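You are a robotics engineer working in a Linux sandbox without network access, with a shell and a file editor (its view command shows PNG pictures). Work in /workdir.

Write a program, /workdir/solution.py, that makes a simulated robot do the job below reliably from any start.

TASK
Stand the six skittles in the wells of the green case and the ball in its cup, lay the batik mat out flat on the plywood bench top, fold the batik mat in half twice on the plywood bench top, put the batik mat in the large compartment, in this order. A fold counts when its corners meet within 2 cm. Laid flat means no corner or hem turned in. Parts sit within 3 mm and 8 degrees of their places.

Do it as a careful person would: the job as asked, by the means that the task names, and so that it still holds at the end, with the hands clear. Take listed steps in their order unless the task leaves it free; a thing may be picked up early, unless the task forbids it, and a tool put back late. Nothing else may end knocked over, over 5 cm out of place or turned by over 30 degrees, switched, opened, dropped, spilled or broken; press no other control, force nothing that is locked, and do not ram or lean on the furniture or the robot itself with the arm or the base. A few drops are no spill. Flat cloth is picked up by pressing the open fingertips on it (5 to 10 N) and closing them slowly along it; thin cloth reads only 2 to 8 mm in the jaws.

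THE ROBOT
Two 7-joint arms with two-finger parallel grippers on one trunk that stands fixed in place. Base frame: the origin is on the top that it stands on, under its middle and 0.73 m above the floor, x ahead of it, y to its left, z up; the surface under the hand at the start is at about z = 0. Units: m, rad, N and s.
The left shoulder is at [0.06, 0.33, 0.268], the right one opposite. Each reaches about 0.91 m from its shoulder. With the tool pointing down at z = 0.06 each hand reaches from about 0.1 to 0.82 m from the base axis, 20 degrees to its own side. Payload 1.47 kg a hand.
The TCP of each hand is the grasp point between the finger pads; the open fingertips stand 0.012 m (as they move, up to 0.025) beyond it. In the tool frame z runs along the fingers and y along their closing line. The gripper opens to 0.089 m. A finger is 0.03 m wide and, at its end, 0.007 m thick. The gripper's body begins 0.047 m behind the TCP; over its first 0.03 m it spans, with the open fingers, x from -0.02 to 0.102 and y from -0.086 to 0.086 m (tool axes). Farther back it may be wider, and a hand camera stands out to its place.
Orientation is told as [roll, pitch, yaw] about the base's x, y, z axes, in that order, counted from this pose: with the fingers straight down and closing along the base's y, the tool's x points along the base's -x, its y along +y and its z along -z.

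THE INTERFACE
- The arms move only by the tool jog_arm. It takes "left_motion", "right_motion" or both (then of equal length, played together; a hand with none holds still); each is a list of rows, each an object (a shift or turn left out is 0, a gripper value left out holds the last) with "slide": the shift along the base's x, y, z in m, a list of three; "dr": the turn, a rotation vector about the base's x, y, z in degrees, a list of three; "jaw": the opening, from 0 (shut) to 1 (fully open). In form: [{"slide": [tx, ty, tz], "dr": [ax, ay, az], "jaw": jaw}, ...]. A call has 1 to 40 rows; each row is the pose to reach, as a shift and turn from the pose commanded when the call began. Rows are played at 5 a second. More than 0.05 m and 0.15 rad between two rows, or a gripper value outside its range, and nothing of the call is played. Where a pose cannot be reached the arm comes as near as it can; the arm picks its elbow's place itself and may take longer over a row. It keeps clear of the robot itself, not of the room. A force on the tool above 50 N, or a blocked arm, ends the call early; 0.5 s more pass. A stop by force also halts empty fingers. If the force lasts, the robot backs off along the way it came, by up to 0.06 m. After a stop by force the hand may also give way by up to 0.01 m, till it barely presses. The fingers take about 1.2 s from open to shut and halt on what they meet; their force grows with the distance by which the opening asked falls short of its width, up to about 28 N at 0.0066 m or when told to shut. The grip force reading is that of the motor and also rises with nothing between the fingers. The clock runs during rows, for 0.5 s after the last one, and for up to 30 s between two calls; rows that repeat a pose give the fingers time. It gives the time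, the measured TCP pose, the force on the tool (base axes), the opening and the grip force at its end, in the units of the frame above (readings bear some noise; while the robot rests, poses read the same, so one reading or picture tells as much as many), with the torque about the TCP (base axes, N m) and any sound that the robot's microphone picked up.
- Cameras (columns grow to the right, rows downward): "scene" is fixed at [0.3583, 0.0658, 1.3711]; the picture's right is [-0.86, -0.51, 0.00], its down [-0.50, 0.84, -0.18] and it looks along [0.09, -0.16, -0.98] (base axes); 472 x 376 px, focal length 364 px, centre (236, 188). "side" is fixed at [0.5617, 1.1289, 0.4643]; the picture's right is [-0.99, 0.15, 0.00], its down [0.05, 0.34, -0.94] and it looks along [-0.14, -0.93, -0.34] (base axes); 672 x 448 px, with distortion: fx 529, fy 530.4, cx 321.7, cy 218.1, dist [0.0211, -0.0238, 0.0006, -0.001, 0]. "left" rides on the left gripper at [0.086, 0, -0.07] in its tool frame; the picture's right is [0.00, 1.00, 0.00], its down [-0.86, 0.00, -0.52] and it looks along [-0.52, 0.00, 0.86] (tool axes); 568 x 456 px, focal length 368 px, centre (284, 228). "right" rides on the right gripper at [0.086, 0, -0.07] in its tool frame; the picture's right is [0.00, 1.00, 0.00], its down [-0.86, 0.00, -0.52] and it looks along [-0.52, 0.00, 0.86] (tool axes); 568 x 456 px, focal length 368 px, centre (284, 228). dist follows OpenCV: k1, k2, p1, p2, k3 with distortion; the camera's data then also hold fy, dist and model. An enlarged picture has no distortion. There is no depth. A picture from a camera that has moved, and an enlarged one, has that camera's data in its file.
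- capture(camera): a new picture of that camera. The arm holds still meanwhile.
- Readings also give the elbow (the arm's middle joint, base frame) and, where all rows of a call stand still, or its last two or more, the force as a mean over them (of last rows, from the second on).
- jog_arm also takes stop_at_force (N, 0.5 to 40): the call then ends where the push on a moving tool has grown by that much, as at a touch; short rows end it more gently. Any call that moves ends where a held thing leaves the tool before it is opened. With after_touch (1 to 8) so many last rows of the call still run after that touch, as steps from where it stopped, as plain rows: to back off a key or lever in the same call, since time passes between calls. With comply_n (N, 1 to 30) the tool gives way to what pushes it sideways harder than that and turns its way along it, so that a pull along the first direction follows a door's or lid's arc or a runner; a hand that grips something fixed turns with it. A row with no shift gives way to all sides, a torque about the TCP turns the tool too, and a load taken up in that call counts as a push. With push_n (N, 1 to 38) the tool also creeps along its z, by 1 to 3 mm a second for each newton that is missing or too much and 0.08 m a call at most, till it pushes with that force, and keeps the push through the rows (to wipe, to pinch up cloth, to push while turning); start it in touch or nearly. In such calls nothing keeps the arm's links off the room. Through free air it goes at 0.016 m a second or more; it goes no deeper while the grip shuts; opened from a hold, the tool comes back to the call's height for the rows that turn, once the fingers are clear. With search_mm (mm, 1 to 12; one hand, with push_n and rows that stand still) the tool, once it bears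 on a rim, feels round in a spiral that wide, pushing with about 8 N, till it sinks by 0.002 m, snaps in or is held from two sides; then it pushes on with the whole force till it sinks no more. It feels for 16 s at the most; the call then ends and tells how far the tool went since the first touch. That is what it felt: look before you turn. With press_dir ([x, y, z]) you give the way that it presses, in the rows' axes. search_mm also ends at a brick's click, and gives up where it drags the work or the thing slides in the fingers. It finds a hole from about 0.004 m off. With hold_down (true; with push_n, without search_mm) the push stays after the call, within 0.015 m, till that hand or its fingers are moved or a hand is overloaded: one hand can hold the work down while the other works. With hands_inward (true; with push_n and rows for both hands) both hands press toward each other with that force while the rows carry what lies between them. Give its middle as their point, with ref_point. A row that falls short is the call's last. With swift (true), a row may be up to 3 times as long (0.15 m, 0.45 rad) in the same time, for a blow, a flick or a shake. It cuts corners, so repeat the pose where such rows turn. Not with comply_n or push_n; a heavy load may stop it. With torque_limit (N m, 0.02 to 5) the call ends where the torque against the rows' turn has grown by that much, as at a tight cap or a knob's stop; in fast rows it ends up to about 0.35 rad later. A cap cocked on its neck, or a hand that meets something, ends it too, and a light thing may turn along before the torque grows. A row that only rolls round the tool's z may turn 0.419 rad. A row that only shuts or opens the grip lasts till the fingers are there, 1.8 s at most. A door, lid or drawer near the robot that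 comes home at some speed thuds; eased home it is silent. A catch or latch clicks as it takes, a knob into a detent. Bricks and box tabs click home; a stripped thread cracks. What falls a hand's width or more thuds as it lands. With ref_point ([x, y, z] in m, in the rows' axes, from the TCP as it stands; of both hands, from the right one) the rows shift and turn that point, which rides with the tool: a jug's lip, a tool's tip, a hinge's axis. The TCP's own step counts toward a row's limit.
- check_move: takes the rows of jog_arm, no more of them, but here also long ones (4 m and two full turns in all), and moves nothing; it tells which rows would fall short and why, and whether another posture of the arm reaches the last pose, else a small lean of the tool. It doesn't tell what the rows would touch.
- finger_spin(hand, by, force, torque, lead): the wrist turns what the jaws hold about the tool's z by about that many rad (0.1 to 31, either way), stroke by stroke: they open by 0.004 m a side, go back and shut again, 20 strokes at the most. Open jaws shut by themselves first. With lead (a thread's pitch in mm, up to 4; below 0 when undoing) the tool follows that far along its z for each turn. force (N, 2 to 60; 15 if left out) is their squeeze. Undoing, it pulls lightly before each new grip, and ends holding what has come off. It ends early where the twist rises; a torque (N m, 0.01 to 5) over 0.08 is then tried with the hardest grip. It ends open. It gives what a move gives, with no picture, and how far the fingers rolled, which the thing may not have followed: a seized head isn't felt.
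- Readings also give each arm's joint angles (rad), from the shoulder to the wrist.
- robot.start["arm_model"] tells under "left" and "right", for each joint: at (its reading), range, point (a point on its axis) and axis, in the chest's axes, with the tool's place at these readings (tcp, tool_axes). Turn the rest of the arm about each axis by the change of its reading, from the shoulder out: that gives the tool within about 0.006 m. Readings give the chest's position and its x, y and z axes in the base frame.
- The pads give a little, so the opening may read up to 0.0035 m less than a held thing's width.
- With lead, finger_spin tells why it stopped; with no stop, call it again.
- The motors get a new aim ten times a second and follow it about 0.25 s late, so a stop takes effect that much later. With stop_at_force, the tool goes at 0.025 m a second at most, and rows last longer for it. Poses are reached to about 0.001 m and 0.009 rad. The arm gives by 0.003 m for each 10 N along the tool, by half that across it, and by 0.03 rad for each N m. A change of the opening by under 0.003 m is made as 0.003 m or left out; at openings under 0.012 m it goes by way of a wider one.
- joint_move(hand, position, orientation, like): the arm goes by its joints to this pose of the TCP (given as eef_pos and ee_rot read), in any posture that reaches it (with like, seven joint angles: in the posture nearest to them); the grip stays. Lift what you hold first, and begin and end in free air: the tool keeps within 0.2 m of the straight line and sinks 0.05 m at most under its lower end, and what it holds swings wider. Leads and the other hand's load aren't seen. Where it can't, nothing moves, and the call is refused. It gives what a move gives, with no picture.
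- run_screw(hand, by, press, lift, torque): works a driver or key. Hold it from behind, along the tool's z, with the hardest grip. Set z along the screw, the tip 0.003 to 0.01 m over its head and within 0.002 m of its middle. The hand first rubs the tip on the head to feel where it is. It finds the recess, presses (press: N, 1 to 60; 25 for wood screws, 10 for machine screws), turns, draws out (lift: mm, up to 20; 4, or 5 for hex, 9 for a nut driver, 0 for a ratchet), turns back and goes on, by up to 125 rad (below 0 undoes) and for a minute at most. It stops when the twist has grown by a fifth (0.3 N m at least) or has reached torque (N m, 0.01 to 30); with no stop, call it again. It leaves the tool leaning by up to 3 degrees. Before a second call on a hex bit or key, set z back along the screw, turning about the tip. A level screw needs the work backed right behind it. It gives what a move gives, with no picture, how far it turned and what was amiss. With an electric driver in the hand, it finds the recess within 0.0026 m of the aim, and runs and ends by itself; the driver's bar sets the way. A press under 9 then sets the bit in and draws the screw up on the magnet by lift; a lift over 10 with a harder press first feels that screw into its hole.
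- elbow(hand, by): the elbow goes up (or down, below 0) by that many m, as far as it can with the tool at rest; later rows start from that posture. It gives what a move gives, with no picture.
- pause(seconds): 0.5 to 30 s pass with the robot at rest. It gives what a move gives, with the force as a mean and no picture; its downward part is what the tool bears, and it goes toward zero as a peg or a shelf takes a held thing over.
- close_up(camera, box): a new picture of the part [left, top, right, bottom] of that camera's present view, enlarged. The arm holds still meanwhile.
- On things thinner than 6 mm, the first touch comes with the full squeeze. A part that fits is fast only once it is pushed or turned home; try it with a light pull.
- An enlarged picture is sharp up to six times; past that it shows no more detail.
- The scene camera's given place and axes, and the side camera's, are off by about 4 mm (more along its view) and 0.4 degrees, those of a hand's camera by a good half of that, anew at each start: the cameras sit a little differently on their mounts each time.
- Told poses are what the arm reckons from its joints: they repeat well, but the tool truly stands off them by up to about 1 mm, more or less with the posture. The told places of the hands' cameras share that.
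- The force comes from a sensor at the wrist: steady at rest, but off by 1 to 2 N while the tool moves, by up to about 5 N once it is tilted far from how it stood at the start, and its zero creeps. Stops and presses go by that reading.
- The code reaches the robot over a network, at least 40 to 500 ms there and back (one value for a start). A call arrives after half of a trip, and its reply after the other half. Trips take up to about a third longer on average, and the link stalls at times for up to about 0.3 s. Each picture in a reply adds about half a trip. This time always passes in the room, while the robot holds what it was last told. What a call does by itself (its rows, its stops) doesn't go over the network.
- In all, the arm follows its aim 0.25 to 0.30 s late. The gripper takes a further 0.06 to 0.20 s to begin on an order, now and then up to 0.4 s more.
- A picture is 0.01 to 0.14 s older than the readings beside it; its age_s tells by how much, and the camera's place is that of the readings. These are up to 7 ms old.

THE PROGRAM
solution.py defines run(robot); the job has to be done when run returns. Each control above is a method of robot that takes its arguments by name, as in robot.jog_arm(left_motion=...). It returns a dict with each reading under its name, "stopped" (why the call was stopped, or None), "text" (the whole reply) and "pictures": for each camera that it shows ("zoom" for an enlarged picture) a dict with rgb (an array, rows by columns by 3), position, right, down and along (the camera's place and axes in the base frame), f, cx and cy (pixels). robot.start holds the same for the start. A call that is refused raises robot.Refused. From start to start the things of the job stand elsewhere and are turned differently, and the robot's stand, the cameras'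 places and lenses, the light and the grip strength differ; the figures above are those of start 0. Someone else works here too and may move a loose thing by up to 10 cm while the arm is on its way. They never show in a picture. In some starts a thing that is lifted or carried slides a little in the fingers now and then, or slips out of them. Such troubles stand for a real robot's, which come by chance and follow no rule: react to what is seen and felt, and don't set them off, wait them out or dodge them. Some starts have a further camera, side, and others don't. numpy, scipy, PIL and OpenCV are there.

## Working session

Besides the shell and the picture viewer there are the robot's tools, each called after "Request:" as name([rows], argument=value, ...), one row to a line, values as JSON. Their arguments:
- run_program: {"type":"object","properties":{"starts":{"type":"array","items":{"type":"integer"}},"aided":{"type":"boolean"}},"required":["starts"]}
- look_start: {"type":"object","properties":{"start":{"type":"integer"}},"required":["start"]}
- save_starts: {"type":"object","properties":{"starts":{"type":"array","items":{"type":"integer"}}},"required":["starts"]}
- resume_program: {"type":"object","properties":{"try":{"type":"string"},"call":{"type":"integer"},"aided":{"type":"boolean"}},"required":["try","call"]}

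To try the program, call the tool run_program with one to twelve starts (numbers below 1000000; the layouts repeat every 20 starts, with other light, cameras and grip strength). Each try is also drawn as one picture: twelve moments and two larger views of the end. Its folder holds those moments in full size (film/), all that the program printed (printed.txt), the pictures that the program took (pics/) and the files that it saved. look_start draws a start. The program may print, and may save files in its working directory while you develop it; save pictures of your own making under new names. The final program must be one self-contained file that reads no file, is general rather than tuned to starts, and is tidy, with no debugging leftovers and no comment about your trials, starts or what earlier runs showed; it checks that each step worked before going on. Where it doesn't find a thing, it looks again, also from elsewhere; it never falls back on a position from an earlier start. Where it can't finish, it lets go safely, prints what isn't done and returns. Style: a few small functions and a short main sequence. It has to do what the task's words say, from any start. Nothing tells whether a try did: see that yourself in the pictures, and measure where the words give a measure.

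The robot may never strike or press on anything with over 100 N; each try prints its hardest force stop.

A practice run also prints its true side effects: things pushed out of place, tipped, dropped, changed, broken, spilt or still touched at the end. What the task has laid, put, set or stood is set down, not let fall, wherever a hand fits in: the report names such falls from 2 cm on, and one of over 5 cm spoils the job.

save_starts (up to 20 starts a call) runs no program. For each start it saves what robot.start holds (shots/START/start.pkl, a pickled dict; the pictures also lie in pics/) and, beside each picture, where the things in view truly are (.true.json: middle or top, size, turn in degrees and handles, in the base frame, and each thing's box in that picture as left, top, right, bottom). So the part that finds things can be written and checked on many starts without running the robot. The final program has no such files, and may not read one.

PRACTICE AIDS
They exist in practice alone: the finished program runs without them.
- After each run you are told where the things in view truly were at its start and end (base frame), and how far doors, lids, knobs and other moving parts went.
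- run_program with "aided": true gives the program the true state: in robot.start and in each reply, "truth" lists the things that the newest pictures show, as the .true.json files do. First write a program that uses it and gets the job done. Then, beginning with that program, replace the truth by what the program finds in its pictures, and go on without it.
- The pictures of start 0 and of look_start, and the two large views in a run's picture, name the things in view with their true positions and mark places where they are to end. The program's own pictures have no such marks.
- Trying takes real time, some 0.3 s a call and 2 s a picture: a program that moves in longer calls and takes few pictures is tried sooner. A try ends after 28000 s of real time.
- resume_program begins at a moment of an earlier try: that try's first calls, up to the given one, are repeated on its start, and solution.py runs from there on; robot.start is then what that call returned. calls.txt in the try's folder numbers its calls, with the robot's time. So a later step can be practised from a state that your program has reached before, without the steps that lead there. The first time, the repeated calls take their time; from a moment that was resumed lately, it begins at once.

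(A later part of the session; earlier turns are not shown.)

```bash
cd /workdir; cat dev/parts/f_kit.py dev/parts/m_matview.py
```

```text
# ---------------------------------------------------------------- the skittles and the ball

HAND_CAMERA, CAMERA_VIEW = np.array([0.086, 0, -0.07]), np.array([-0.517, 0, 0.856])


def hand_clearance(pose, width, points):
    """How far points stay from the fingers, the gripper's body and its camera."""
    local = (points - pose[0]) @ pose[1]
    local[:, 1] = abs(local[:, 1])
    boxes = np.array([[(-0.015, width / 2, -1), (0.015, width / 2 + 0.007, FINGERTIP)],
                      [(-0.013, width / 2, -1), (0.013, width / 2 + 0.017, FINGERTIP - 0.012)],
                      [(-0.013, 0, -1), (0.013, 0.062, -0.022)],
                      [(-0.022, 0, -1), (0.022, 0.06, -0.046)],
                      [(-0.04, 0, -1), (0.04, 0.06, -0.075)],
                      [(0.065, 0, -1), (0.102, 0.03, -0.046)]])
    boxes[2:, 0, 1] = -1
    return np.maximum(boxes[:, None, 0] - local, local - boxes[:, None, 1]).max(2).min()


def distance_to_path(point, a, b):
    return gap(point, a + np.clip((point - a) @ (b - a) / max((b - a) @ (b - a), 1e-9), 0, 1) * (b - a))


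class Kit:
    """Standing the skittles in their wells and the ball in its cup, with the left hand."""

    def __init__(self, rig):
        self.rig, self.arm = rig, rig.arms["left"]
        self.case, self.skittles, self.ball, self.in_hand = None, [], None, None

    def survey(self):
        """Find the case, and the parts in its frame, with the scene camera."""
        rig = self.rig
        rig.park(*HANDS)
        for _ in range(3):
            rough = CaseView(rig.picture("scene")).rough_case()
            view = rough and CaseView(rig.close_up(rough.origin, 0.22))
            rough = view and view.rough_case()
            case = rough and view.fit_case([rough.moved((0, 0, k * RIGHT_ANGLE)) for k in range(4)])
            if case:
                skittles, ball = view.find_skittles(case), view.find_ball()
                self.case, self.skittles = case, [case.local(foot) for foot in skittles]
                self.ball = None if ball is None else case.local(ball)
                log("survey", case.origin, np.degrees(bearing(case.ahead)), view.quality, np.round(self.skittles, 4).tolist(), self.ball)
                true_parts(self)
                return
        raise Trouble("the case is not to be seen")

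    def look(self):
        """A picture from the hand, which also tells where exactly the case stands."""
        view = CaseView(self.rig.picture("left"))
        case = view.fit_case([self.case])
        log("look", view.quality, case and ((case.origin - self.case.origin) * 1000, np.degrees(wrap(bearing(case.ahead) - bearing(self.case.ahead)))))
        if case is None:
            raise Trouble("the case is no longer where it was")
        self.case = case
        return view

    def calibrate(self):
        """Look at the wells from three sides, to learn how the hand's and the scene camera truly sit."""
        rig, rough, views = self.rig, self.case, []
        target = at(self.case(0, -0.06), RIM_Z)
        for side in (-1.6, 0.0, 1.6):
            axes = tool(self.arm.outward(target) + side, 0.25, self.arm.outward(target))
            for _ in range(3):
                place, axes = self.arm.leaning(target - axes @ (HAND_CAMERA + 0.24 * CAMERA_VIEW), axes)
            rig.travel({"left": (place, axes)})
            views.append(self.look())
        self.case, error = calibrate(views, self.case)
        rig.errors["left"] = rig.errors["left"] + error
        scene_axes = np.array([rig.scene[axis] for axis in ("right", "down", "along")])
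        rig.errors["scene"] = scene_axes @ at(self.case.origin - rough.origin, 0)
        log("calibrated", self.case.origin, np.degrees(bearing(self.case.ahead)), rig.errors["left"] * 1000, rig.errors["scene"] * 1000)

    def free_wells(self):
        return [well for well in WELLS if all(gap(well, skittle) > 0.009 for skittle in self.skittles)]

    def loose_skittles(self):
        return [skittle for skittle in self.skittles if all(gap(well, skittle) > 0.009 for well in WELLS)]

    def ball_in_cup(self):
        return self.ball is not None and gap(self.ball, CUP) < 0.008

    def route(self, foot, target):
        """The way for a part, in the case's frame, and the height its foot needs on it."""
        entry = np.array([target[0], DIVIDER + 0.02])
        others = [s for s in self.skittles + [self.ball] if s is not None and gap(s, foot) > 0.006]
        room = min((distance_to_path(s, *leg) for s in others for leg in ((foot, entry), (entry, target))), default=1)
        return ([entry, target], RIM_Z + 0.012) if room > 0.031 else ([target], 0.095)

    def ball_grip(self, foot, skittles):
        """The tool's axes that leave most room round the ball at this foot, and that room."""
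        floor = np.vstack([hoop(foot, radius, FLOOR_Z) for radius in np.arange(0.01, 0.045, 0.004)])
        walls = np.vstack([WALLS + at((x, y), z) for x in (-0.0015, 0.0015) for y in (-0.0015, 0.0015) for z in (0.001, -0.008)])
        things = self.case.world(np.vstack([floor, walls, *(SKITTLE.skin(0.003)[::5] + at(s, FLOOR_Z) for s in skittles)]))
        centre = at(self.case(*foot), FLOOR_Z + BALL_RADIUS + 0.005 * (gap(foot, CUP) < 0.005))
        choices = []
        for side in np.radians(np.arange(-140, 141, 7)):
            axes = self.arm.leaning(centre + 0.04 * UP, tool(self.arm.outward(centre) + side))[1]
            choices.append((min(hand_clearance((centre - axes @ BALL.in_hand, axes), 0.037, things), 0.006) - 3e-4 * abs(side), axes))
        return max(choices, key=lambda choice: choice[0])[::-1]

    def pose(self, shape, foot, z, axes):
        """The hand's pose when the part in it has its foot at a place in the case's frame."""
        return {"left": (at(self.case(*foot), z + shape.grip) - axes @ self.in_hand, axes)}

    def foot(self, shape):
        """Where the foot of the part in the hand is now."""
        place, axes = self.rig.pose("left")
        return place + axes @ self.in_hand - shape.grip * UP

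    def learn_foot(self, shape, foot):
        self.in_hand = self.in_hand + (foot - self.foot(shape)) @ self.rig.pose("left")[1]

    def holds(self, shape):
        width = 2 * np.interp(shape.grip, shape.heights, shape.radii)
        return width - 0.008 < self.rig.opening("left") < width + 0.004

    def pick(self, shape, foot, axes):
        """Take the part that stands at foot, as the hand's camera finds it."""
        rig, self.in_hand = self.rig, shape.in_hand
        rig.travel(self.pose(shape, foot, 0.115 - shape.grip, axes), {"left": [self.pose(shape, foot, FLOOR_Z, axes)["left"]]}, 0.07)
        seen, score = self.look().fit_part(shape, at(self.case(*foot), FLOOR_Z))
        log("pick", (self.case.local(seen[:2]) - foot) * 1000, score, seen)
        if score < 0.6 or gap(seen[:2], self.case(*foot)) > 0.012:
            raise Trouble("a part is no longer where it was")
        foot = self.case.local(seen[:2])
        rig.go(self.pose(shape, foot, 0.03, axes), step=0.01, width=0.037 if shape is BALL else 0.034)
        if not rig.move(self.pose(shape, foot, FLOOR_Z, axes), stop_at_force=6):
            raise Trouble("the fingers met something beside a part")
        rig.jaws({"left": 0.0}, rows=5, rest=2)
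        if not self.holds(shape):
            raise Trouble("a part was not caught")
        self.learn_foot(shape, seen)
        log("in hand", self.in_hand * 1000)
        return foot

    def carry(self, shape, *waypoints):
        self.rig.go(*waypoints, step=0.025)
        if not self.holds(shape):
            raise Trouble("a part slipped out of the fingers")

    def seat(self, shape, target, rest_z, axes):
        """Lower the held part into its place, aiming by the hand's camera, and let go."""
        rig = self.rig
        for attempt in range(5):
            self.carry(shape, self.pose(shape, target, RIM_Z + 0.004, axes))
            seen, score = self.look().fit_part(shape, self.foot(shape), 0.0015)
            log("held", (seen - self.foot(shape)) * 1000, "tool", (seen - self.foot(shape)) @ axes * 1000, round(score, 2), "lean", round(np.degrees(np.arccos(-axes[2, 2]))))
            true_parts(self, self.foot(shape))
            if score > 0.35:
                self.learn_foot(shape, seen)
            self.carry(shape, self.pose(shape, target, WELL_Z + 0.004, axes))
            rig.move(self.pose(shape, target, rest_z - 0.001, axes), step=0.002, stop_at_force=4)
            log("short by", (self.foot(shape) - at(self.case(*target), rest_z)) * 1000)
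            if self.foot(shape)[2] < rest_z + 0.008:
                rig.jaws({"left": rig.opening("left") + (0.006 if shape is BALL else 0.012)}, rest=1)
                return rig.go({"left": (rig.place("left") + 0.04 * UP, None)}, step=0.02)
            self.learn_foot(shape, at(self.foot(shape), WELL_Z - 0.001))
        raise Trouble("a part would not go into its place")

    def stand_skittle(self, well):
        foot = min(self.loose_skittles(), key=lambda s: (self.route(s, well)[1], gap(s, (0.13, 0.05))))
        stops, z = self.route(foot, well)
        far = at(max(self.case(*foot), self.case(*well), key=self.arm.radius), z + SKITTLE.grip)
        axes = self.arm.leaning(far, tool(self.arm.outward(far)))[1]
        foot = self.pick(SKITTLE, foot, axes)
        self.carry(SKITTLE, *(self.pose(SKITTLE, stop, z, axes) for stop in (foot, *stops)))
        self.seat(SKITTLE, well, FLOOR_Z, axes)

    def cup_ball(self):
        (first, a), (last, b) = (self.ball_grip(foot, self.skittles) for foot in (self.ball, CUP))
        log("ball room", a, b)
        foot = self.pick(BALL, self.ball, first)
        self.carry(BALL, self.pose(BALL, foot, 0.09, first), self.pose(BALL, CUP, 0.09, last))
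        self.seat(BALL, CUP, 0.008, last)

    def step(self):
        """Put one more part in its place; the ball goes last, unless the next skittle would bar its cup."""
        if len(self.skittles) < len(WELLS) or self.ball is None:
            raise Trouble("a part is missing")
        wells = self.free_wells()
        if not self.ball_in_cup():
            if not wells or self.ball_grip(CUP, self.skittles + wells[:1])[1] < self.ball_grip(CUP, [])[1] - 0.001:
                return self.cup_ball()
        self.stand_skittle(wells[0])

    def done(self):
        return not self.free_wells() and self.ball_in_cup()

# ---------------------------------------------------------------- seeing the mat

LONG, SHORT = 0.41, 0.29              # the mat's sides


class Spot:
    """A point on the mat's outline and the direction into the cloth from it."""

    def __init__(self, tip, inward, score=0.0, alone=False):
        self.tip, self.inward, self.score, self.alone = tip, unit(inward), score, alone
        self.clean = score > 0.8 and alone


class End(Spot):
    """The middle of an end of the flat or folded mat."""

    def __init__(self, tip, inward, half_width):
        super().__init__(tip, inward)
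        self.half_width = half_width


class MatView(Plan):
    """The mat in one picture: its outline and the corners that lie on the bare bench."""

    def __init__(self, picture, middle, half=0.35):
        super().__init__(picture, middle, half)
        self.outline, self.corners = None, []
        indigo = (self.u > 0.5) & (self.v > 0.42) & (self.v > 0.5 * self.u) & (self.light > 12)
        indigo = cv2.morphologyEx(indigo.astype(np.uint8), cv2.MORPH_OPEN, disc(1))
        if indigo.sum() < 200:
            return
        self.blue = np.clip(self.u / np.percentile(self.u[indigo > 0], 70), 0, 1.1)
        green = (self.u > 0.2) & (self.v < 0.3 * self.u)
        printed = (cv2.dilate(indigo, disc(16)) > 0) & (abs(self.u) > 0.12) & ~green & (self.light > 35)
        printed = cv2.erode(cv2.morphologyEx(printed.astype(np.uint8) | indigo, cv2.MORPH_CLOSE, disc(3)), disc(3))
        cloth = (printed > 0) | (self.blue > 0.5) & (cv2.dilate(indigo, disc(2)) > 0)
        cloth = cv2.morphologyEx(cloth.astype(np.uint8), cv2.MORPH_CLOSE, disc(5))
        outlines = cv2.findContours(cloth, cv2.RETR_EXTERNAL, cv2.CHAIN_APPROX_NONE)[0]
        outlines = [o for o in outlines if cv2.contourArea(o) > 1500 and self.patterned(o)]
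        if outlines:
            best = max(outlines, key=cv2.contourArea)
            self.mask = cv2.drawContours(np.zeros_like(indigo), [best], -1, 1, -1)
            self.outline = self.places(best[::-1, 0])
            self.area = self.mask.sum() * self.cell ** 2
            self.middle = self.places(ndimage.center_of_mass(self.mask)[::-1])
            self.whole = not (self.mask & ~ndimage.binary_erosion(self.seen, iterations=4)).any()
            self.corners = self.find_corners()

    def patterned(self, outline):
        inside = cv2.drawContours(np.zeros(self.u.shape, np.uint8), [outline], -1, 1, -1) > 0
        return (self.u[inside] < 0).mean() > 0.02

    def hemmed(self, stations, inward):
        """How clearly (0 to 1) the hem's cream line shows just inside each of these points of the outline."""
        depths = np.arange(-0.005, 0.0155, 0.001)
        profile = np.nan_to_num(self.read(self.blue, stations[:, None] + depths[:, None] * np.atleast_2d(inward)[:, None]))
        dip = np.max([np.minimum(profile[:, k - 3], profile[:, k + 3]) - profile[:, k] for k in range(9, 18)], 0)
        return np.clip(dip / 0.2, 0, 1) * (profile[:, 7:9].max(1) > 0.65)

    def alone(self, tip, a, b):
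        """Whether the bench is bare beside both hems of a corner, where the fingers come down."""
        steps, offs = np.arange(0, 0.046, 0.005)[:, None, None], np.array([0.007, 0.013, 0.019])[:, None]
        beside = np.r_[tip + steps * a - offs * left_of(a), tip + steps * b + offs * left_of(b)]
        return np.nan_to_num(self.read(self.mask, beside)).mean() < 0.06

    def find_corners(self):
        """The corners of the outline, those that best show themselves as the mat's own first."""
        ring, n = self.outline, len(self.outline)
        back, ahead = np.roll(ring, 22, 0) - ring, np.roll(ring, -22, 0) - ring
        inner = np.arctan2(ahead[:, 0] * back[:, 1] - ahead[:, 1] * back[:, 0], (ahead * back).sum(1)) % (2 * np.pi)
        found = []
        for i in np.flatnonzero((inner < 2.3) & (inner == ndimage.minimum_filter1d(inner, 35, mode="wrap"))):
            fits = [self.fit_corner([ring[(i + way * np.arange(skip, skip + 20)) % n] for way in (1, -1)], ring[i])
                    for skip in (4, 13)]
            best = max(filter(None, fits), key=lambda corner: corner.score, default=None)
            if best and not any(gap(best.tip, corner.tip) < 0.015 for corner in found):
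                found.append(best)
        return sorted(found, key=lambda corner: -corner.score - corner.alone)

    def fit_corner(self, sides, apex):
        """The corner between two pieces of the outline that lead away from its apex, or None."""
        ways = [np.linalg.svd(side - side.mean(0))[2][0] for side in sides]
        a, b = (way * np.sign(way @ (side[-1] - side[0])) for way, side in zip(ways, sides))
        if not 0.6 < (bearing(b) - bearing(a)) % (2 * np.pi) < 2.1:
            return None
        tip = sides[0].mean(0) + a * np.linalg.solve(np.c_[a, -b], sides[1].mean(0) - sides[0].mean(0))[0]
        score = min(self.hemmed(sides[0][2:], left_of(a)).mean(), self.hemmed(sides[1][2:], -left_of(b)).mean())
        if gap(tip, apex) < 0.02:
            return Spot(tip + max((apex - tip) @ unit(a + b), 0) * unit(a + b), a + b, score, self.alone(tip, a, b))

    def spot(self, tip):
        """The corner at a point of the outline, or else that point with the way into the cloth."""
        for corner in self.corners:
            if gap(corner.tip, tip) < 0.012:
                return corner
        cells = self.places(np.argwhere(self.mask)[:, ::-1])
        return Spot(tip, cells[np.linalg.norm(cells - tip, axis=1) < 0.04].mean(0) - tip)

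    def match(self, spot):
        """A spot that was seen in another picture, as it lies in this one; None if it isn't there."""
        if self.outline is None:
            return None
        near = self.outline[np.linalg.norm(self.outline - spot.tip, axis=1) < 0.03]
        same = [c for c in self.corners if gap(c.tip, spot.tip) < 0.03 and c.inward @ spot.inward > 0.8
                and c.score > spot.score - 0.6]
        if same:
            return min(same, key=lambda c: gap(c.tip, spot.tip))
        return self.spot(near[np.argmin(near @ spot.inward)]) if len(near) else None

    def match_side(self, spot):
        """A spot on a straight side of the mat that was seen in another picture, as it lies in this one."""
        if self.outline is None:
            return None
        depth, along = ((self.outline - spot.tip) @ np.c_[spot.inward, left_of(spot.inward)]).T
        near = (abs(depth) < 0.03) & (abs(along) < 0.035)
        if near.sum() < 30:
            return None
        slope, shift = np.polyfit(along[near], depth[near], 1)
        return Spot(spot.tip + shift * spot.inward, spot.inward - slope * left_of(spot.inward))

    def match_end(self, spot):
        """The middle of an end of the mat that was seen in another picture, as it lies in this one."""
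        end = self.match_side(spot)
        if end is None:
            return None
        depth, along = ((self.outline - end.tip) @ np.c_[spot.inward, left_of(spot.inward)]).T
        sides = [along[(abs(depth - 0.05) < 0.02) & (abs(along - way * spot.half_width) < 0.025)] for way in (1, -1)]
        if min(map(len, sides)) < 15:
            return None
        return End(end.tip + np.mean([np.median(side) for side in sides]) * left_of(spot.inward), spot.inward, spot.half_width)

    def rectangle(self):
        """The rectangle that most of the outline follows: a frame with its long sides running left, and its half sides."""
        middle, sides, angle = cv2.minAreaRect(np.float32(self.outline * 1000))
        rough = Frame(np.array(middle) / 1000, heading(np.radians(angle + 90 * (sides[0] > sides[1]))))
        def fit(x):
            offsets = (abs(rough.moved(x[:3]).local(self.outline[::3])) - x[3:]).max(1)
            return np.exp(-(offsets / 0.004) ** 2).sum() - np.maximum(abs(offsets), 0.004).sum() * 10
        x = climb(fit, np.r_[0, 0, 0, np.sort(sides) / 2000 - 0.002], np.array([0.003, 0.003, 0.015, 0.003, 0.003]))
        return rough.moved(x[:3]), x[3:]

    def flaws(self):
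        """How far the outline stays from each corner of its rectangle, and from its sides at most."""
        frame, half = self.rectangle()
        outline = frame.local(self.outline)
        corners = [np.linalg.norm(outline - half * (i, j), axis=1).min() for i in (-1, 1) for j in (-1, 1)]
        return np.reshape(corners, (2, 2)), abs((abs(outline) - half).max(1)).max()

    def bare_stretch(self):
        """The longest stretch of the outline along which no hem shows."""
        ring = ndimage.gaussian_filter1d(self.outline, 3, axis=0, mode="wrap")
        along = np.roll(ring, -5, 0) - np.roll(ring, 5, 0)
        bare = self.hemmed(ring, left_of(along.T).T / np.linalg.norm(along, axis=1, keepdims=True)) < 0.5
        bare = ndimage.uniform_filter1d(bare.astype(float), 15, mode="wrap") > 0.6
        runs = ndimage.label(np.r_[bare, bare])[0]
        return np.bincount(runs.ravel())[1:].max(initial=0) * self.cell

    def lies_open(self):
        """Whether the mat is spread out, though a corner or a hem may be turned in."""
        return self.area > 0.8 * LONG * SHORT and gap(2 * self.rectangle()[1], (SHORT, LONG)) < 0.045

    def lies_flat(self, slack=1):
        corners, sides = self.flaws()
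        return (self.area > 0.96 * LONG * SHORT and max(corners.max(), sides) < 0.012 * slack
                and self.bare_stretch() < 0.04 * slack)

    def lies_folded(self, short, long):
        """Whether the layers lie so evenly that the outline is a rectangle with these sides."""
        corners, sides = self.flaws()
        return abs(2 * self.rectangle()[1] - (short, long)).max() < 0.012 and max(corners.max(), sides) < 0.015


def busyness(plan):
    """Large where small dark blue and light warm patches alternate, as in the mat's print."""
    shade, blue = (image - cv2.GaussianBlur(image, (0, 0), 2.5) for image in (np.log(plan.light + 10), plan.u))
    busy = np.sqrt(np.maximum(-shade * blue, 0))
    busy[cv2.dilate(((plan.u > 0.25) & (plan.v < 0.35 * plan.u) | ~plan.seen).astype(np.uint8), disc(2)) > 0] = 0
    return ndimage.percentile_filter(cv2.blur(busy, (3, 3)), 25, 21)


def spot_mat(picture):
    """The middle of the mat in a whole scene picture, or None."""
    plan = Plan(picture, (0.5, 0.0), 0.65, z=0.01, cell=0.003)
    busy = busyness(plan)
    busy[:, :int((0.14 - plan.origin[0]) / plan.cell)] = 0
    labels = ndimage.label(busy > max(0.35 * busy.max(), 0.02))[0]
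    best = labels.flat[busy.argmax()]
    return plan.places(ndimage.center_of_mass(labels == best)[::-1]) if best else None
```

```bash
cd /workdir; cat dev/parts/n_cloth.py dev/parts/o_spread.py dev/parts/p_fold.py dev/parts/z_dev.py
```

```text
# ---------------------------------------------------------------- handling the mat

TOUCH_Z = 0.026                       # height of the TCP when the shut fingertips are on the bench
UNROLL_Z = 0.06                       # a hem that is let go this high unrolls and falls flat


class Pinch:
    """A small loop of cloth at a corner. One finger comes down outside it, the other so deep inside.

    camera is the side of the closing line that the hand's camera is on, 1 for left and -1 for right.
    facing is the way into the cloth, as ahead and left of the site, when both hands carry the mat."""

    find, creep, thinnest = staticmethod(MatView.match), 0.0, 0.0014

    def __init__(self, spot, camera, depth=0.034, facing=None):
        self.spot, self.camera, self.depth, self.facing = spot, camera, depth, facing

    def width(self):
        return self.depth + 0.009

    def place(self):
        return self.spot.tip + (self.depth - self.width() / 2) * self.spot.inward

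    def axes(self, inward):
        return tool(bearing(inward) + self.camera * RIGHT_ANGLE)

    def pose(self, z):
        return at(self.place(), z), self.axes(self.spot.inward)


class HemPinch(Pinch):
    """A pinch across a straight hem."""

    find = staticmethod(MatView.match_side)


class StackPinch(Pinch):
    """A pinch across an end of the folded mat. The inner finger stays put, so that the outer one gathers all layers."""

    find, creep, thinnest = staticmethod(MatView.match_end), 0.5, 0.004


class RidgePinch(Pinch):
    """A pinch with both fingers on the cloth, which raises a ridge that runs in from the middle of an end."""

    find, offset = staticmethod(MatView.match_end), 0.0

    def width(self):
        return 0.04

    def place(self):
        return self.spot.tip + self.depth * self.spot.inward + self.offset

    def axes(self, inward):
        return tool(bearing(self.camera * inward))


class Cloth:
    """Taking, carrying and letting go of the mat."""

    def __init__(self, rig):
        self.rig, self.held, self.last_seen = rig, {}, None
        self.bench = self.site = self.lanes = None

    def choose_sites(self):
        """Find room to spread the mat, and for each hand a lane to draw it out along."""
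        bench = self.bench = Bench(self.rig, self.rig.picture("scene"))
        a, b = SHORT / 2 + 0.015, LONG / 2
        cover = [(i * a, j * b) for i in (-1, 0, 1) for j in (-1, -0.5, 0, 0.5, 1)]
        grips = {hand: [(i * a, s * (b - 0.015)) for i in (-1, 1)] for hand, s in SIDE.items()}
        self.site, self.lanes = bench.site(cover, grips, [25, *range(0, 65, 5)]), {}
        for hand, s in SIDE.items():
            cover = [(i * w, s * (0.24 - t)) for t, w in ((0, 0.03), (0.15, 0.07), (0.3, 0.1), (0.48, 0.06)) for i in (-1, 1)]
            grips = {hand: [(0, s * 0.24), (0, -s * 0.2)], OTHER[hand]: [(0, -s * 0.17)]}
            self.lanes[hand] = bench.site(cover, grips, [5, *range(-20, 31, 5)])

    def look(self, around=None):
        """The mat in an enlarged scene picture."""
        for _ in range(4):
            if around is None:
                around = spot_mat(self.rig.picture("scene"))
            if around is not None:
                view = MatView(self.rig.close_up(around, 0.27), around)
                show(view)
                if view.outline is not None and view.whole:
                    return view
                around = None if view.outline is None else view.middle
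        raise Trouble("the mat is not to be seen")

    def look_from(self, hand, spot, find):
        """A spot of the mat as the hand's own camera finds it."""
        seen = find(MatView(self.rig.picture(hand), spot.tip, 0.19), spot)
        if seen is None:
            raise Trouble("the mat is no longer where it was")
        log("take", hand, spot.tip, "->", seen.tip, round(np.degrees(bearing(seen.inward))), round(seen.score, 2), seen.alone)
        return seen

    def reaches(self, hand, spot):
        return (0.24 < self.rig.arms[hand].radius(spot.tip) < 0.7 and spot.tip[1] > WALL_Y + 0.09
                and self.bench.room_at(spot.tip) > 0.035)

    def twist(self, hand, pinch):
        place, axes = pinch.pose(0)
        return abs(self.rig.arms[hand].twist(place, bearing(axes[:, 0])))

    def easier(self, hand, pinch, bias=0.0):
        """The pinch with the camera on the side that twists the wrist less, by more than the bias."""
        if self.twist(hand, pinch) > RIGHT_ANGLE + bias:
            pinch.camera *= -1
        return pinch

    def squeeze(self, pinches):
        """Press the open fingers on the bench and close them along it; tells which hands caught too little."""
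        rig = self.rig
        widths = {hand: pinch.width() for hand, pinch in pinches.items()}
        rig.go(*({hand: pinch.pose(z) for hand, pinch in pinches.items()} for z in (0.055, TOUCH_Z + 0.004)),
               step=0.03, width=max(widths.values()))
        rig.jaws(widths, rest=3, push_n=7)
        for _ in range(5):
            shifts = {hand: at(pinch.creep * max(rig.opening(hand) - 0.006, 0) * pinch.spot.inward, 0)
                      for hand, pinch in pinches.items()}
            if rig.jaws(dict.fromkeys(pinches, 0.0), int(1 + max(map(rig.opening, pinches)) / 0.006), 2, shifts, push_n=7):
                break
        rig.move({hand: (at(rig.place(hand), 0.05), None) for hand in pinches})
        return [hand for hand, pinch in pinches.items() if not self.holds(hand, pinch.thinnest)]

    def holds(self, hand, thinnest=0.0007):
        return thinnest < self.rig.opening(hand) < 0.022

    def take(self, pinches):
        """Pinch up the mat at {hand: pinch}."""
        rig = self.rig
        pinches = {hand: self.easier(hand, pinch, 0.9) for hand, pinch in pinches.items()}
        rig.travel({hand: pinch.pose(0.17) for hand, pinch in pinches.items()},
                   {hand: [pinch.pose(z) for z in (0.1, 0.02, 0.1, 0.17)] for hand, pinch in pinches.items()}, 0.04)
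        for _ in range(5):
            for hand, pinch in pinches.items():
                pinch.spot = self.look_from(hand, pinch.spot, pinch.find)
            self.held.update(pinches)
            pinches = {hand: pinches[hand] for hand in self.squeeze(pinches)}
            if not pinches:
                return
            self.let_go(*pinches, height=0.17)
            for pinch in pinches.values():
                pinch.depth += 0.004
        raise Trouble("the mat could not be pinched")

    def carry(self, *waypoints, **options):
        self.rig.go(*waypoints, **options)
        if not all(map(self.holds, self.held)):
            raise Trouble("the mat slipped out of the fingers")

    def let_go(self, *hands, height=SAFE_Z):
        """Open the fingers close over the bench and lift them out."""
        rig = self.rig
        if any(rig.place(hand)[2] > UNROLL_Z + 0.02 for hand in hands):
            rig.move({hand: (at(rig.place(hand), UNROLL_Z), None) for hand in hands})
        rig.jaws({hand: self.held.pop(hand).width() for hand in hands}, rows=3)
        rig.rise(hands, height)

    def press(self, spots, depths):
        """Press the shut fingertips on the cloth at {hand: spot}, so far in from the hem."""
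        rig = self.rig
        pinches = {hand: self.easier(hand, Pinch(spot, 1)) for hand, spot in spots.items()}
        def over(depth, z):
            return {hand: (at(spot.tip + depth * spot.inward, z), pinches[hand].axes(spot.inward)) for hand, spot in spots.items()}
        rig.travel(over(depths[0], 0.06), {hand: [pose] for hand, pose in over(depths[-1], 0.02).items()}, 0.0)
        for depth in depths:
            rig.go(over(depth, 0.048), over(depth, TOUCH_Z + 0.006), step=0.02)
            rig.jaws(dict.fromkeys(spots, 0.0), rest=12, push_n=10)
            rig.go(over(depth, 0.048))

    def span(self):
        return gap(self.rig.place("left"), self.rig.place("right"))

    def both(self, ahead, span, z):
        """Both hands over the site, so far apart."""
        site, poses = self.site, {}
        for hand, s in SIDE.items():
            pinch = self.held[hand]
            inward = site(*(pinch.facing or (0, -s))) - site.origin
            poses[hand] = self.rig.arms[hand].leaning(at(site(ahead, s * span / 2), z), pinch.axes(inward))
        return poses

    def stretch(self):
        """Lift the mat between both hands and draw them apart till it is taut; gives their distance."""
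        span = min(self.span(), 0.42) - 0.02
        self.rig.rise(HANDS, 0.12)
        self.carry(self.both(0, span, 0.3))
        self.rig.move(self.both(0, 0.48, 0.3), stop_at_force=3)
        log("span", self.span())
        true_mat()
        return self.span()

    def lay(self, span, drop, way, end, low=UNROLL_Z):
        """Draw the mat that hangs so far down between both hands onto the site, moving ahead (1) or back (-1)."""
        def short_of(distance, z):
            return self.both(end - way * distance, span, z)
        self.carry(short_of(drop + 0.04, drop + 0.05))
        self.carry(short_of(drop + 0.04, drop + 0.033), short_of(drop - 0.025, drop + 0.005),
                   short_of(0.015, low + 0.01), short_of(0, low), step=0.025)


class Spreading(Cloth):
    """Laying the mat out flat."""

    def sides(self, view):
        """The mat's rectangle, with its long sides running left as nearly like those of the site as can be."""
        frame, half = view.rectangle()
        return Frame(frame.origin, frame.ahead * np.sign(frame.ahead @ self.site.ahead)), half

    def trail(self, hand):
        """Let the mat hang from one hand and draw it out along the bench."""
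        arm, lane, s = self.rig.arms[hand], self.lanes[hand], SIDE[hand]
        def pose(place, z, lean=0.0):
            return {hand: (at(place, z), tool(arm.outward(place), lean, arm.outward(place)))}
        self.rig.rise([hand], 0.16)
        self.held[hand] = Pinch(self.held[hand].spot, s)
        self.carry(pose(lane.origin, 0.36, 0.2), pose(lane(0, -s * 0.2), 0.51, 0.8), pose(lane(0, s * 0.05), 0.27),
                   {hand: (at(lane(0, s * 0.24), 0.1), self.held[hand].axes(-s * lane.left))})

    def put_down(self, span):
        """Lay the mat down from both hands, its lower end pointing away from the robot."""
        self.rig.rise(HANDS, 0.12)
        self.lay(span, 0.235, -1, -0.12, 0.05)

    def set_down(self):
        """After a mishap: draw out on the bench what the hands still hold, and take them away."""
        rig = self.rig
        for hand in [hand for hand in self.held if not self.holds(hand)]:
            del self.held[hand]
            rig.jaws({hand: 0.05})
            rig.park(hand)
        if any(rig.place(hand)[2] > UNROLL_Z + 0.02 for hand in self.held):
            if len(self.held) == 2:
                self.put_down(min(self.span(), 0.35))
            else:
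                self.trail(*self.held)
        if self.held:
            self.let_go(*self.held)

    def first_pinch(self, view):
        """The hand and the pinch to begin with: a corner if one lies free, else a hem far from the middle."""
        order = np.argsort(-np.linalg.norm(view.outline - view.middle, axis=1))
        for spot in [c for c in view.corners if c.clean] + [view.spot(tip) for tip in view.outline[order[::20]]]:
            for hand in sorted(HANDS, key=lambda hand: self.rig.arms[hand].radius(spot.tip)):
                if self.reaches(hand, spot):
                    return hand, self.easier(hand, Pinch(spot, 1))
        raise Trouble("no hem of the mat can be reached")

    def tail(self, holder):
        """The spot of a trailed mat that is to be taken next, and how far it lies from the holding hand."""
        view, hand = self.look(self.lanes[holder].origin), self.rig.place(holder)[:2]
        reach = np.linalg.norm(view.outline - hand, axis=1)
        corners = [c for c in view.corners if c.score > 0.8 and gap(c.tip, hand) > reach.max() - (0.1 if c.clean else 0.03)]
        spot = max(corners, key=lambda c: gap(c.tip, hand) + 0.1 * c.clean, default=view.spot(view.outline[reach.argmax()]))
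        log("tail", spot.tip, spot.score, spot.alone, gap(spot.tip, hand))
        return spot, gap(spot.tip, hand)

    def take_peak(self, span):
        """With a diagonal held, lay the mat down so that its other corners stick out, and change to one."""
        self.put_down(span)
        view = self.look(self.site(-0.04, 0))
        choices = [(gap(c.tip, self.rig.place(OTHER[hand])[:2]), hand, c) for c in view.corners for hand in HANDS
                   if self.reaches(hand, c) and self.site.local(c.tip)[0] > -0.02]
        choices = [choice for choice in choices if choice[0] > SHORT + 0.02]
        if choices:
            _, hand, corner = max(choices, key=lambda choice: choice[0] + 0.2 * choice[2].score + 0.05 * choice[2].alone)
            self.let_go(hand)
            self.take({hand: Pinch(corner, SIDE[hand], facing=(-1, -SIDE[hand]))})
            return hand

    def find_edge(self, view):
        """Go from corner to corner till the hands hold the ends of a long edge; gives their distance."""
        holder, pinch = self.first_pinch(view)
        self.take({holder: pinch})
        for _ in range(5):
            self.trail(holder)
            tail, length = self.tail(holder)
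            holder = OTHER[holder]
            self.take({holder: Pinch(tail, SIDE[holder])})
            if length > 0.35:
                span = self.stretch()
                if span > LONG + 0.005:
                    holder = self.take_peak(span - 0.03) or holder
                    span = self.stretch()
                if abs(span - LONG + 0.03) < 0.035:
                    return span
                self.put_down(span - 0.03)
            self.let_go(OTHER[holder])
            self.rig.park(OTHER[holder])
        raise Trouble("no edge of the mat could be found")

    def take_edge(self, view):
        """Take the better long edge of a mat that lies open; gives the way to draw it, or None if none is in reach."""
        frame, (short, long) = self.sides(view)
        outline = frame.local(view.outline)
        def flaws(way):
            hem = np.linspace((way * short, -long), (way * short, long), 21)
            gaps = np.linalg.norm(hem[:, None] - outline, axis=2).min(1)
            return gaps.max() + gaps.mean() - 0.02 * view.hemmed(frame.world(np.c_[hem, gaps])[:, :2], -way * frame.ahead).mean()
        for way in sorted((1, -1), key=flaws):
            spots = {hand: Spot(frame(way * short, s * (long - 0.045)), -way * frame.ahead) for hand, s in SIDE.items()}
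            if frame.ahead @ self.site.ahead > 0.6 and all(self.reaches(*item) for item in spots.items()):
                self.take({hand: HemPinch(spot, way, 0.03, (-way, 0)) for hand, spot in spots.items()})
                return way

    def smooth(self, view):
        """Press out the bows that pinches leave in the corners."""
        frame, (short, long) = self.sides(view)
        for way in (1, -1):
            spots = {}
            for hand, s in SIDE.items():
                corner, inward = frame(way * short, s * long), unit(-way * frame.ahead - s * frame.left)
                spots[hand] = Spot(corner + np.linalg.norm(view.outline - corner, axis=1).min() * inward, inward)
            self.press({hand: spot for hand, spot in spots.items() if self.reaches(hand, spot)}, (0.028, 0.014))

    def flatten(self, view):
        """Take the mat by a long edge, draw it onto the site and smooth its corners."""
        self.choose_sites()
        way = view.lies_open() and self.take_edge(view)
        span = self.stretch() if way else self.find_edge(view)
        self.lay(span - 0.01, 0.275, way or 1, (way or 1) * 0.125)
        true_mat("laid")
        self.let_go(*HANDS)
        self.rig.park(*HANDS)
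        view = self.look(self.site.origin)
        shape(view, "spread")
        if view.lies_flat(slack=2):
            self.smooth(view)


class Folding(Spreading):
    """Folding the flat mat and putting it away."""

    def fold_lengthwise(self, view):
        """Lift the mat by its long middle line, so that the long edges meet, and draw it down again."""
        frame, (short, long) = self.sides(view)
        pinches = {hand: RidgePinch(End(frame(0, s * long), -s * frame.left, short), s, 0.024) for hand, s in SIDE.items()}
        for pinch in pinches.values():
            pinch.offset = 0.0035 * frame.ahead       # the lower half takes the longer way round the crease
        self.take(pinches)
        self.carry({hand: (at(self.rig.place(hand), 0.175), None) for hand in HANDS}, step=0.02)
        self.lay(self.span() - 0.002, 0.127, -1, -0.04, 0.036)
        self.let_go(*HANDS)

    def fold_across(self, view):
        """Turn the right end of the folded mat over onto its left end."""
        frame, (short, long) = self.sides(view)
        pinch = StackPinch(End(frame(0, -long), frame.left, short), -1, 0.03)
        self.take({"right": pinch})
        start, target = self.rig.place("right")[:2], End(pinch.spot.tip + 2 * long * frame.left, -frame.left, short)
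        def arc(*stations):
            end = target.tip + (pinch.depth + 0.011) * target.inward
            return ({"right": (at(start + share * (end - start), z), None)} for share, z in stations)
        self.carry(*arc((0.2, 0.11), (0.5, 0.17), (0.7, 0.16)), step=0.025)
        target = self.look_from("right", target, MatView.match_end)
        self.carry(*arc((0.9, 0.11), (1.0, 0.07)), step=0.02)
        true_mat("held")
        self.let_go("right")

    def put_away(self, view, case):
        """Take the folded mat by its last crease and draw it over the case's wall into the compartment."""
        arm, (frame, (short, long)) = self.rig.arms["left"], self.sides(view)
        pinch = StackPinch(End(frame(0, -long), frame.left, short), -1, 0.04)
        self.take({"left": pinch})
        middle = case(*COMPARTMENT)
        drawn = case.ahead * np.sign(case.ahead @ (arm.shoulder[:2] - middle))
        pinch.camera = min((1, -1), key=lambda c: abs(arm.twist(middle, bearing(-drawn) + c * RIGHT_ANGLE)))
        drop = 2 * long - pinch.depth
        def short_of(distance, z):
            return {"left": arm.leaning(at(middle + (drop - long - 0.003 - distance) * drawn, z), pinch.axes(-drawn))}
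        self.carry(*({"left": (at(frame(0, 0.05), z), None)} for z in (0.19, 0.31)))
        self.carry(short_of(drop + 0.045, 0.31), short_of(drop + 0.045, drop + 0.038))
        true_mat("hang")
        self.carry(short_of(drop - 0.01, drop + 0.015), short_of(0.015, 0.065), short_of(0, 0.055), step=0.025)
        true_mat("down")
        self.let_go("left")


def lies_inside(view, case):
    return (abs(case.local(view.outline) - COMPARTMENT) < HALF_COMPARTMENT + 0.002).all()

# ================================================================ DEV
import pickle, os
np.set_printoptions(precision=3, suppress=True, linewidth=170)
DEV = {"n": 0, "truth": None, "rig": None}
def log(*a): print("  ", *a)
_order = Rig.order
def _dev_order(self, name, **k):
    DEV["n"] += 1
    r = _order(self, name, **k)
    if r.get("truth"): DEV["truth"] = r["truth"]
    if "left_eef_pos" in r:
        hs = [h for h in HANDS if h + "_motion" in k or k.get("hand") == h]
        extra = [l for l in r["text"].split("\n") if not l.startswith(("left_", "right_", "chest", "clock", "left joints", "right joints", "truth", "hardest", "stops so"))]
        print(f"#{DEV['n']} t{r['clock']} {name[:5]}", *[f"{h[0].upper()} {np.round(r[h+'_eef_pos'],3)} r{np.degrees(r[h+'_ee_rot']).round().astype(int)} F{r[h+'_ft_force']} o{r[h+'_opening']*1000:.1f} c{self.arms[h].clearance(self.joints(h)):.2f} s{self.arms[h].swivel(self.joints(h)):.1f}" for h in hs], *extra)
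    elif r.get("pictures"): print(f"#{DEV['n']} pic {k}")
    return r
Rig.order = _dev_order
def dev_rig(robot, start=None):
    if "arm_model" not in robot.start or "chest position" not in robot.start:
        base = pickle.load(open(f"/workdir/shots/{start or int(os.getcwd().split('start')[-1]) % 20}/start.pkl", "rb"))
        robot.start.setdefault("arm_model", base["arm_model"]); robot.start.setdefault("chest position", base["chest position"])
    for c in ("scene", *HANDS):
        if c not in robot.start.setdefault("pictures", {}): robot.start["pictures"][c] = robot.capture(camera=c)["pictures"][c]
    if "left_eef_pos" not in robot.start: robot.start.update({k: v for k, v in robot.pause(seconds=0.5).items() if k != "pictures"})
    DEV["truth"] = robot.start.get("truth"); DEV["start"] = int(os.getcwd().split("start")[-1]) if "start" in os.getcwd() else 0
    return Rig(robot)
def true_mat(tag=""):
    for t in DEV["truth"] or []:
        if "mat" in t["name"]:
            print("   MAT", tag, t["own_corners"], "open", t["lies_open"], "top", t["top_z"], {k: v for k, v in t.items() if k not in ("name", "own_corners", "lies_open", "top_z", "corners", "centre", "box")}); return np.array(t["own_corners"])
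def show(view, tag=""):
    log(tag, "area %.4f" % getattr(view, "area", 0), "whole", getattr(view, "whole", None), [(c.tip.round(3).tolist(), round(np.degrees(bearing(c.inward))), round(c.score, 2), bool(c.alone)) for c in view.corners]); true_mat()
def zoom(rig, cam, p, r):
    c = rig.scene if cam == "scene" else DEV.setdefault("side", None) or rig.order("capture", camera="side")["pictures"]["side"]
    if cam == "side": DEV["side"] = c
    (u, v), w = project(c, np.array(p, float)), c["f"] * r / ((np.array(p) - c["position"]) @ c["along"])
    H, W = c["rgb"].shape[:2]
    return rig.order("close_up", camera=cam, box=[int(max(0, u - w * W / H)), int(max(0, v - w)), int(min(W, u + w * W / H)), int(min(H, v + w))])["pictures"]["zoom"]
def main(robot):
    import traceback, sys
    with open("log.txt", "w", buffering=1) as f:
        out, sys.stdout = sys.stdout, f
        try: note = work(robot)
        except Exception as e: traceback.print_exc(file=f); note = repr(e)
        sys.stdout = out
    print(note)
run = main
def true_compartment():
    import json
    t = [t for t in json.load(open(f"/workdir/shots/{DEV['start'] % 20}/pics/000_scene.true.json"))["things"] if "compartment" in t["name"]][0]
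    return Frame(t["top"][:2], heading(np.radians(t["yaw"])))
def shape(view, tag):
    f, half = view.rectangle(); c = true_mat(tag); fl = view.flaws()
    log(tag, "sides", (2000 * half).round().astype(int), "area %.3f" % (view.area / LONG / SHORT), "flaws", (fl[0].ravel() * 1000).round().astype(int), round(fl[1] * 1000), "bare", round(1000 * view.bare_stretch()),
        "true", None if c is None else [(np.r_[f.local(p[:2]), p[2]] * 1000).round().astype(int).tolist() for p in c], "gaps", None if c is None else (1000 * np.sort([gap(a, b) for a in c for b in c])[4::2]).round().astype(int))
def true_parts(kit, near=None):
    T = DEV["truth"] or []
    for t in T:
        if "case" in t["name"] and near is None: print("   CASE", t["centre"], t["yaw"])
        if ("skittle" in t["name"] or "ball" in t["name"]) and (gap(t["centre"][:2], near[:2]) < 0.02 if near is not None else t["tilt"] > 1 and "ball" not in t["name"]):
            print("   TRUE", t["name"], t["centre"], "tilt", t["tilt"], t["foot_top_z"], near)
```

```bash
cd /workdir; dev/mk.sh dev/main_all.py; cat dev/lg.sh dev/last.sh dev/pics.py dev/ed.py dev/devlib.py
```

```text
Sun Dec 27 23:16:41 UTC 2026
#!/bin/bash
# lg.sh run : condensed log
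grep -v "^   site" $1/log.txt | grep -E "^   [ a-zM][a-zA]|stopped|leant|Trouble|flat" | sed -e 's/ {}//; s/\[\[/[/; s/\]\]/]/; s/0\.\([0-9]\)/.\1/g; s/, /,/g; s/np.float64//g' | cut -c1-${W:-230}
#!/bin/bash
# last.sh [cols] [scale] : print the newest run and tile its pictures
cd /workdir; R=$(ls -d runs/* | tail -1); echo $R; sed -e 's/ {}//; s/0\.\([0-9]\)/.\1/g; s/, /,/g; s/; the commanded.*//' $R/log.txt | cut -c1-${W:-220}
python3 dev/mont.py dev/m1.png ${1:-3} ${2:-1} $(ls $R/pics/*.png | grep -v /000_ | tail -${N:-12}); date
"""pics(run): list of (call index, file, following log lines)"""
from devlib import *
def pics(run):
    L=open(run+'/log.txt').read().split('\n'); files=sorted(f for f in glob.glob(run+'/pics/*.png') if '/000_' not in f)
    idx=[i for i,l in enumerate(L) if l.startswith('#') and ' pic ' in l]
    out=[]
    for i,f in zip(idx,files[len(files)-len(idx):]):
        j=i+1
        while j<len(L) and not L[j].startswith('#'): j+=1
        out.append((f,L[i:j]))
    return out
def tile(ims,cols,path='/workdir/dev/m1.png',size=None):
    if size: ims=[cv2.resize(i,(size,int(size*i.shape[0]/i.shape[1])),interpolation=cv2.INTER_AREA) for i in ims]
    h=max(i.shape[0] for i in ims); w=max(i.shape[1] for i in ims); rows=-(-len(ims)//cols); out=np.zeros((h*rows,w*cols,3),np.uint8)
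    for k,i in enumerate(ims): out[k//cols*h:k//cols*h+i.shape[0],k%cols*w:k%cols*w+i.shape[1]]=i
    cv2.imwrite(path,out)
def label(im,t): cv2.putText(im,t,(3,18),0,0.6,(0,255,255),2); return im
def sub(path,*pairs):
    path='/workdir/dev/'+path; s=open(path).read()
    for a,b in pairs:
        assert a in s,(path,a[:60]); s=s.replace(a,b)
    open(path,'w').write(s)
def cut(path,start,end,new):
    path='/workdir/dev/'+path; s=open(path).read(); i=s.index(start); j=s.index(end,i+1) if end else len(s); open(path,'w').write(s[:i]+new+s[j:])
import json, glob, os, pickle, sys
for _f in sorted(glob.glob('/workdir/dev/parts/[a-y]_*.py')): exec(compile(open(_f).read(),_f,'exec'))
np.set_printoptions(precision=4,suppress=True,linewidth=170)
from mont import mont
def cam(f):
    if f.endswith('.png'): f=f[:-4]
    c=json.load(open(f+'.json')); c['rgb']=np.ascontiguousarray(cv2.imread(f+'.png')[:,:,::-1])
    for k in ('position','right','down','along'): c[k]=np.array(c[k])
    return c
def drawmat(pic,v,corners=None):
    im=cv2.remap(pic['rgb'],v.pixels,None,cv2.INTER_LINEAR)[:,:,::-1].copy()
    px=lambda p:tuple(int(round(t)) for t in (p-v.origin)/v.cell)
    if v.outline is not None:
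        cv2.polylines(im,[np.array([px(p) for p in v.outline])],True,(0,255,0),1)
    im=im[::-1].copy(); H=im.shape[0]; fl=lambda p:(px(p)[0],H-1-px(p)[1])
    for c in (v.corners if corners is None else corners):
        cv2.circle(im,fl(c.tip),4,(0,0,255),1); cv2.line(im,fl(c.tip),fl(c.tip-0.02*c.inward),(0,0,255),1)
        cv2.putText(im,'%.2f %d'%(c.score,c.alone),fl(c.tip-0.03*c.inward),0,0.45,(0,0,255),1)
    return im
def log(*a): print("  ",*a)
class FakeRig:
    def __init__(s,start): s.arms={h:Arm(start,h) for h in HANDS}; s.scene=start['pictures']['scene']
def start(n): return pickle.load(open(f'/workdir/shots/{n}/start.pkl','rb'))
```

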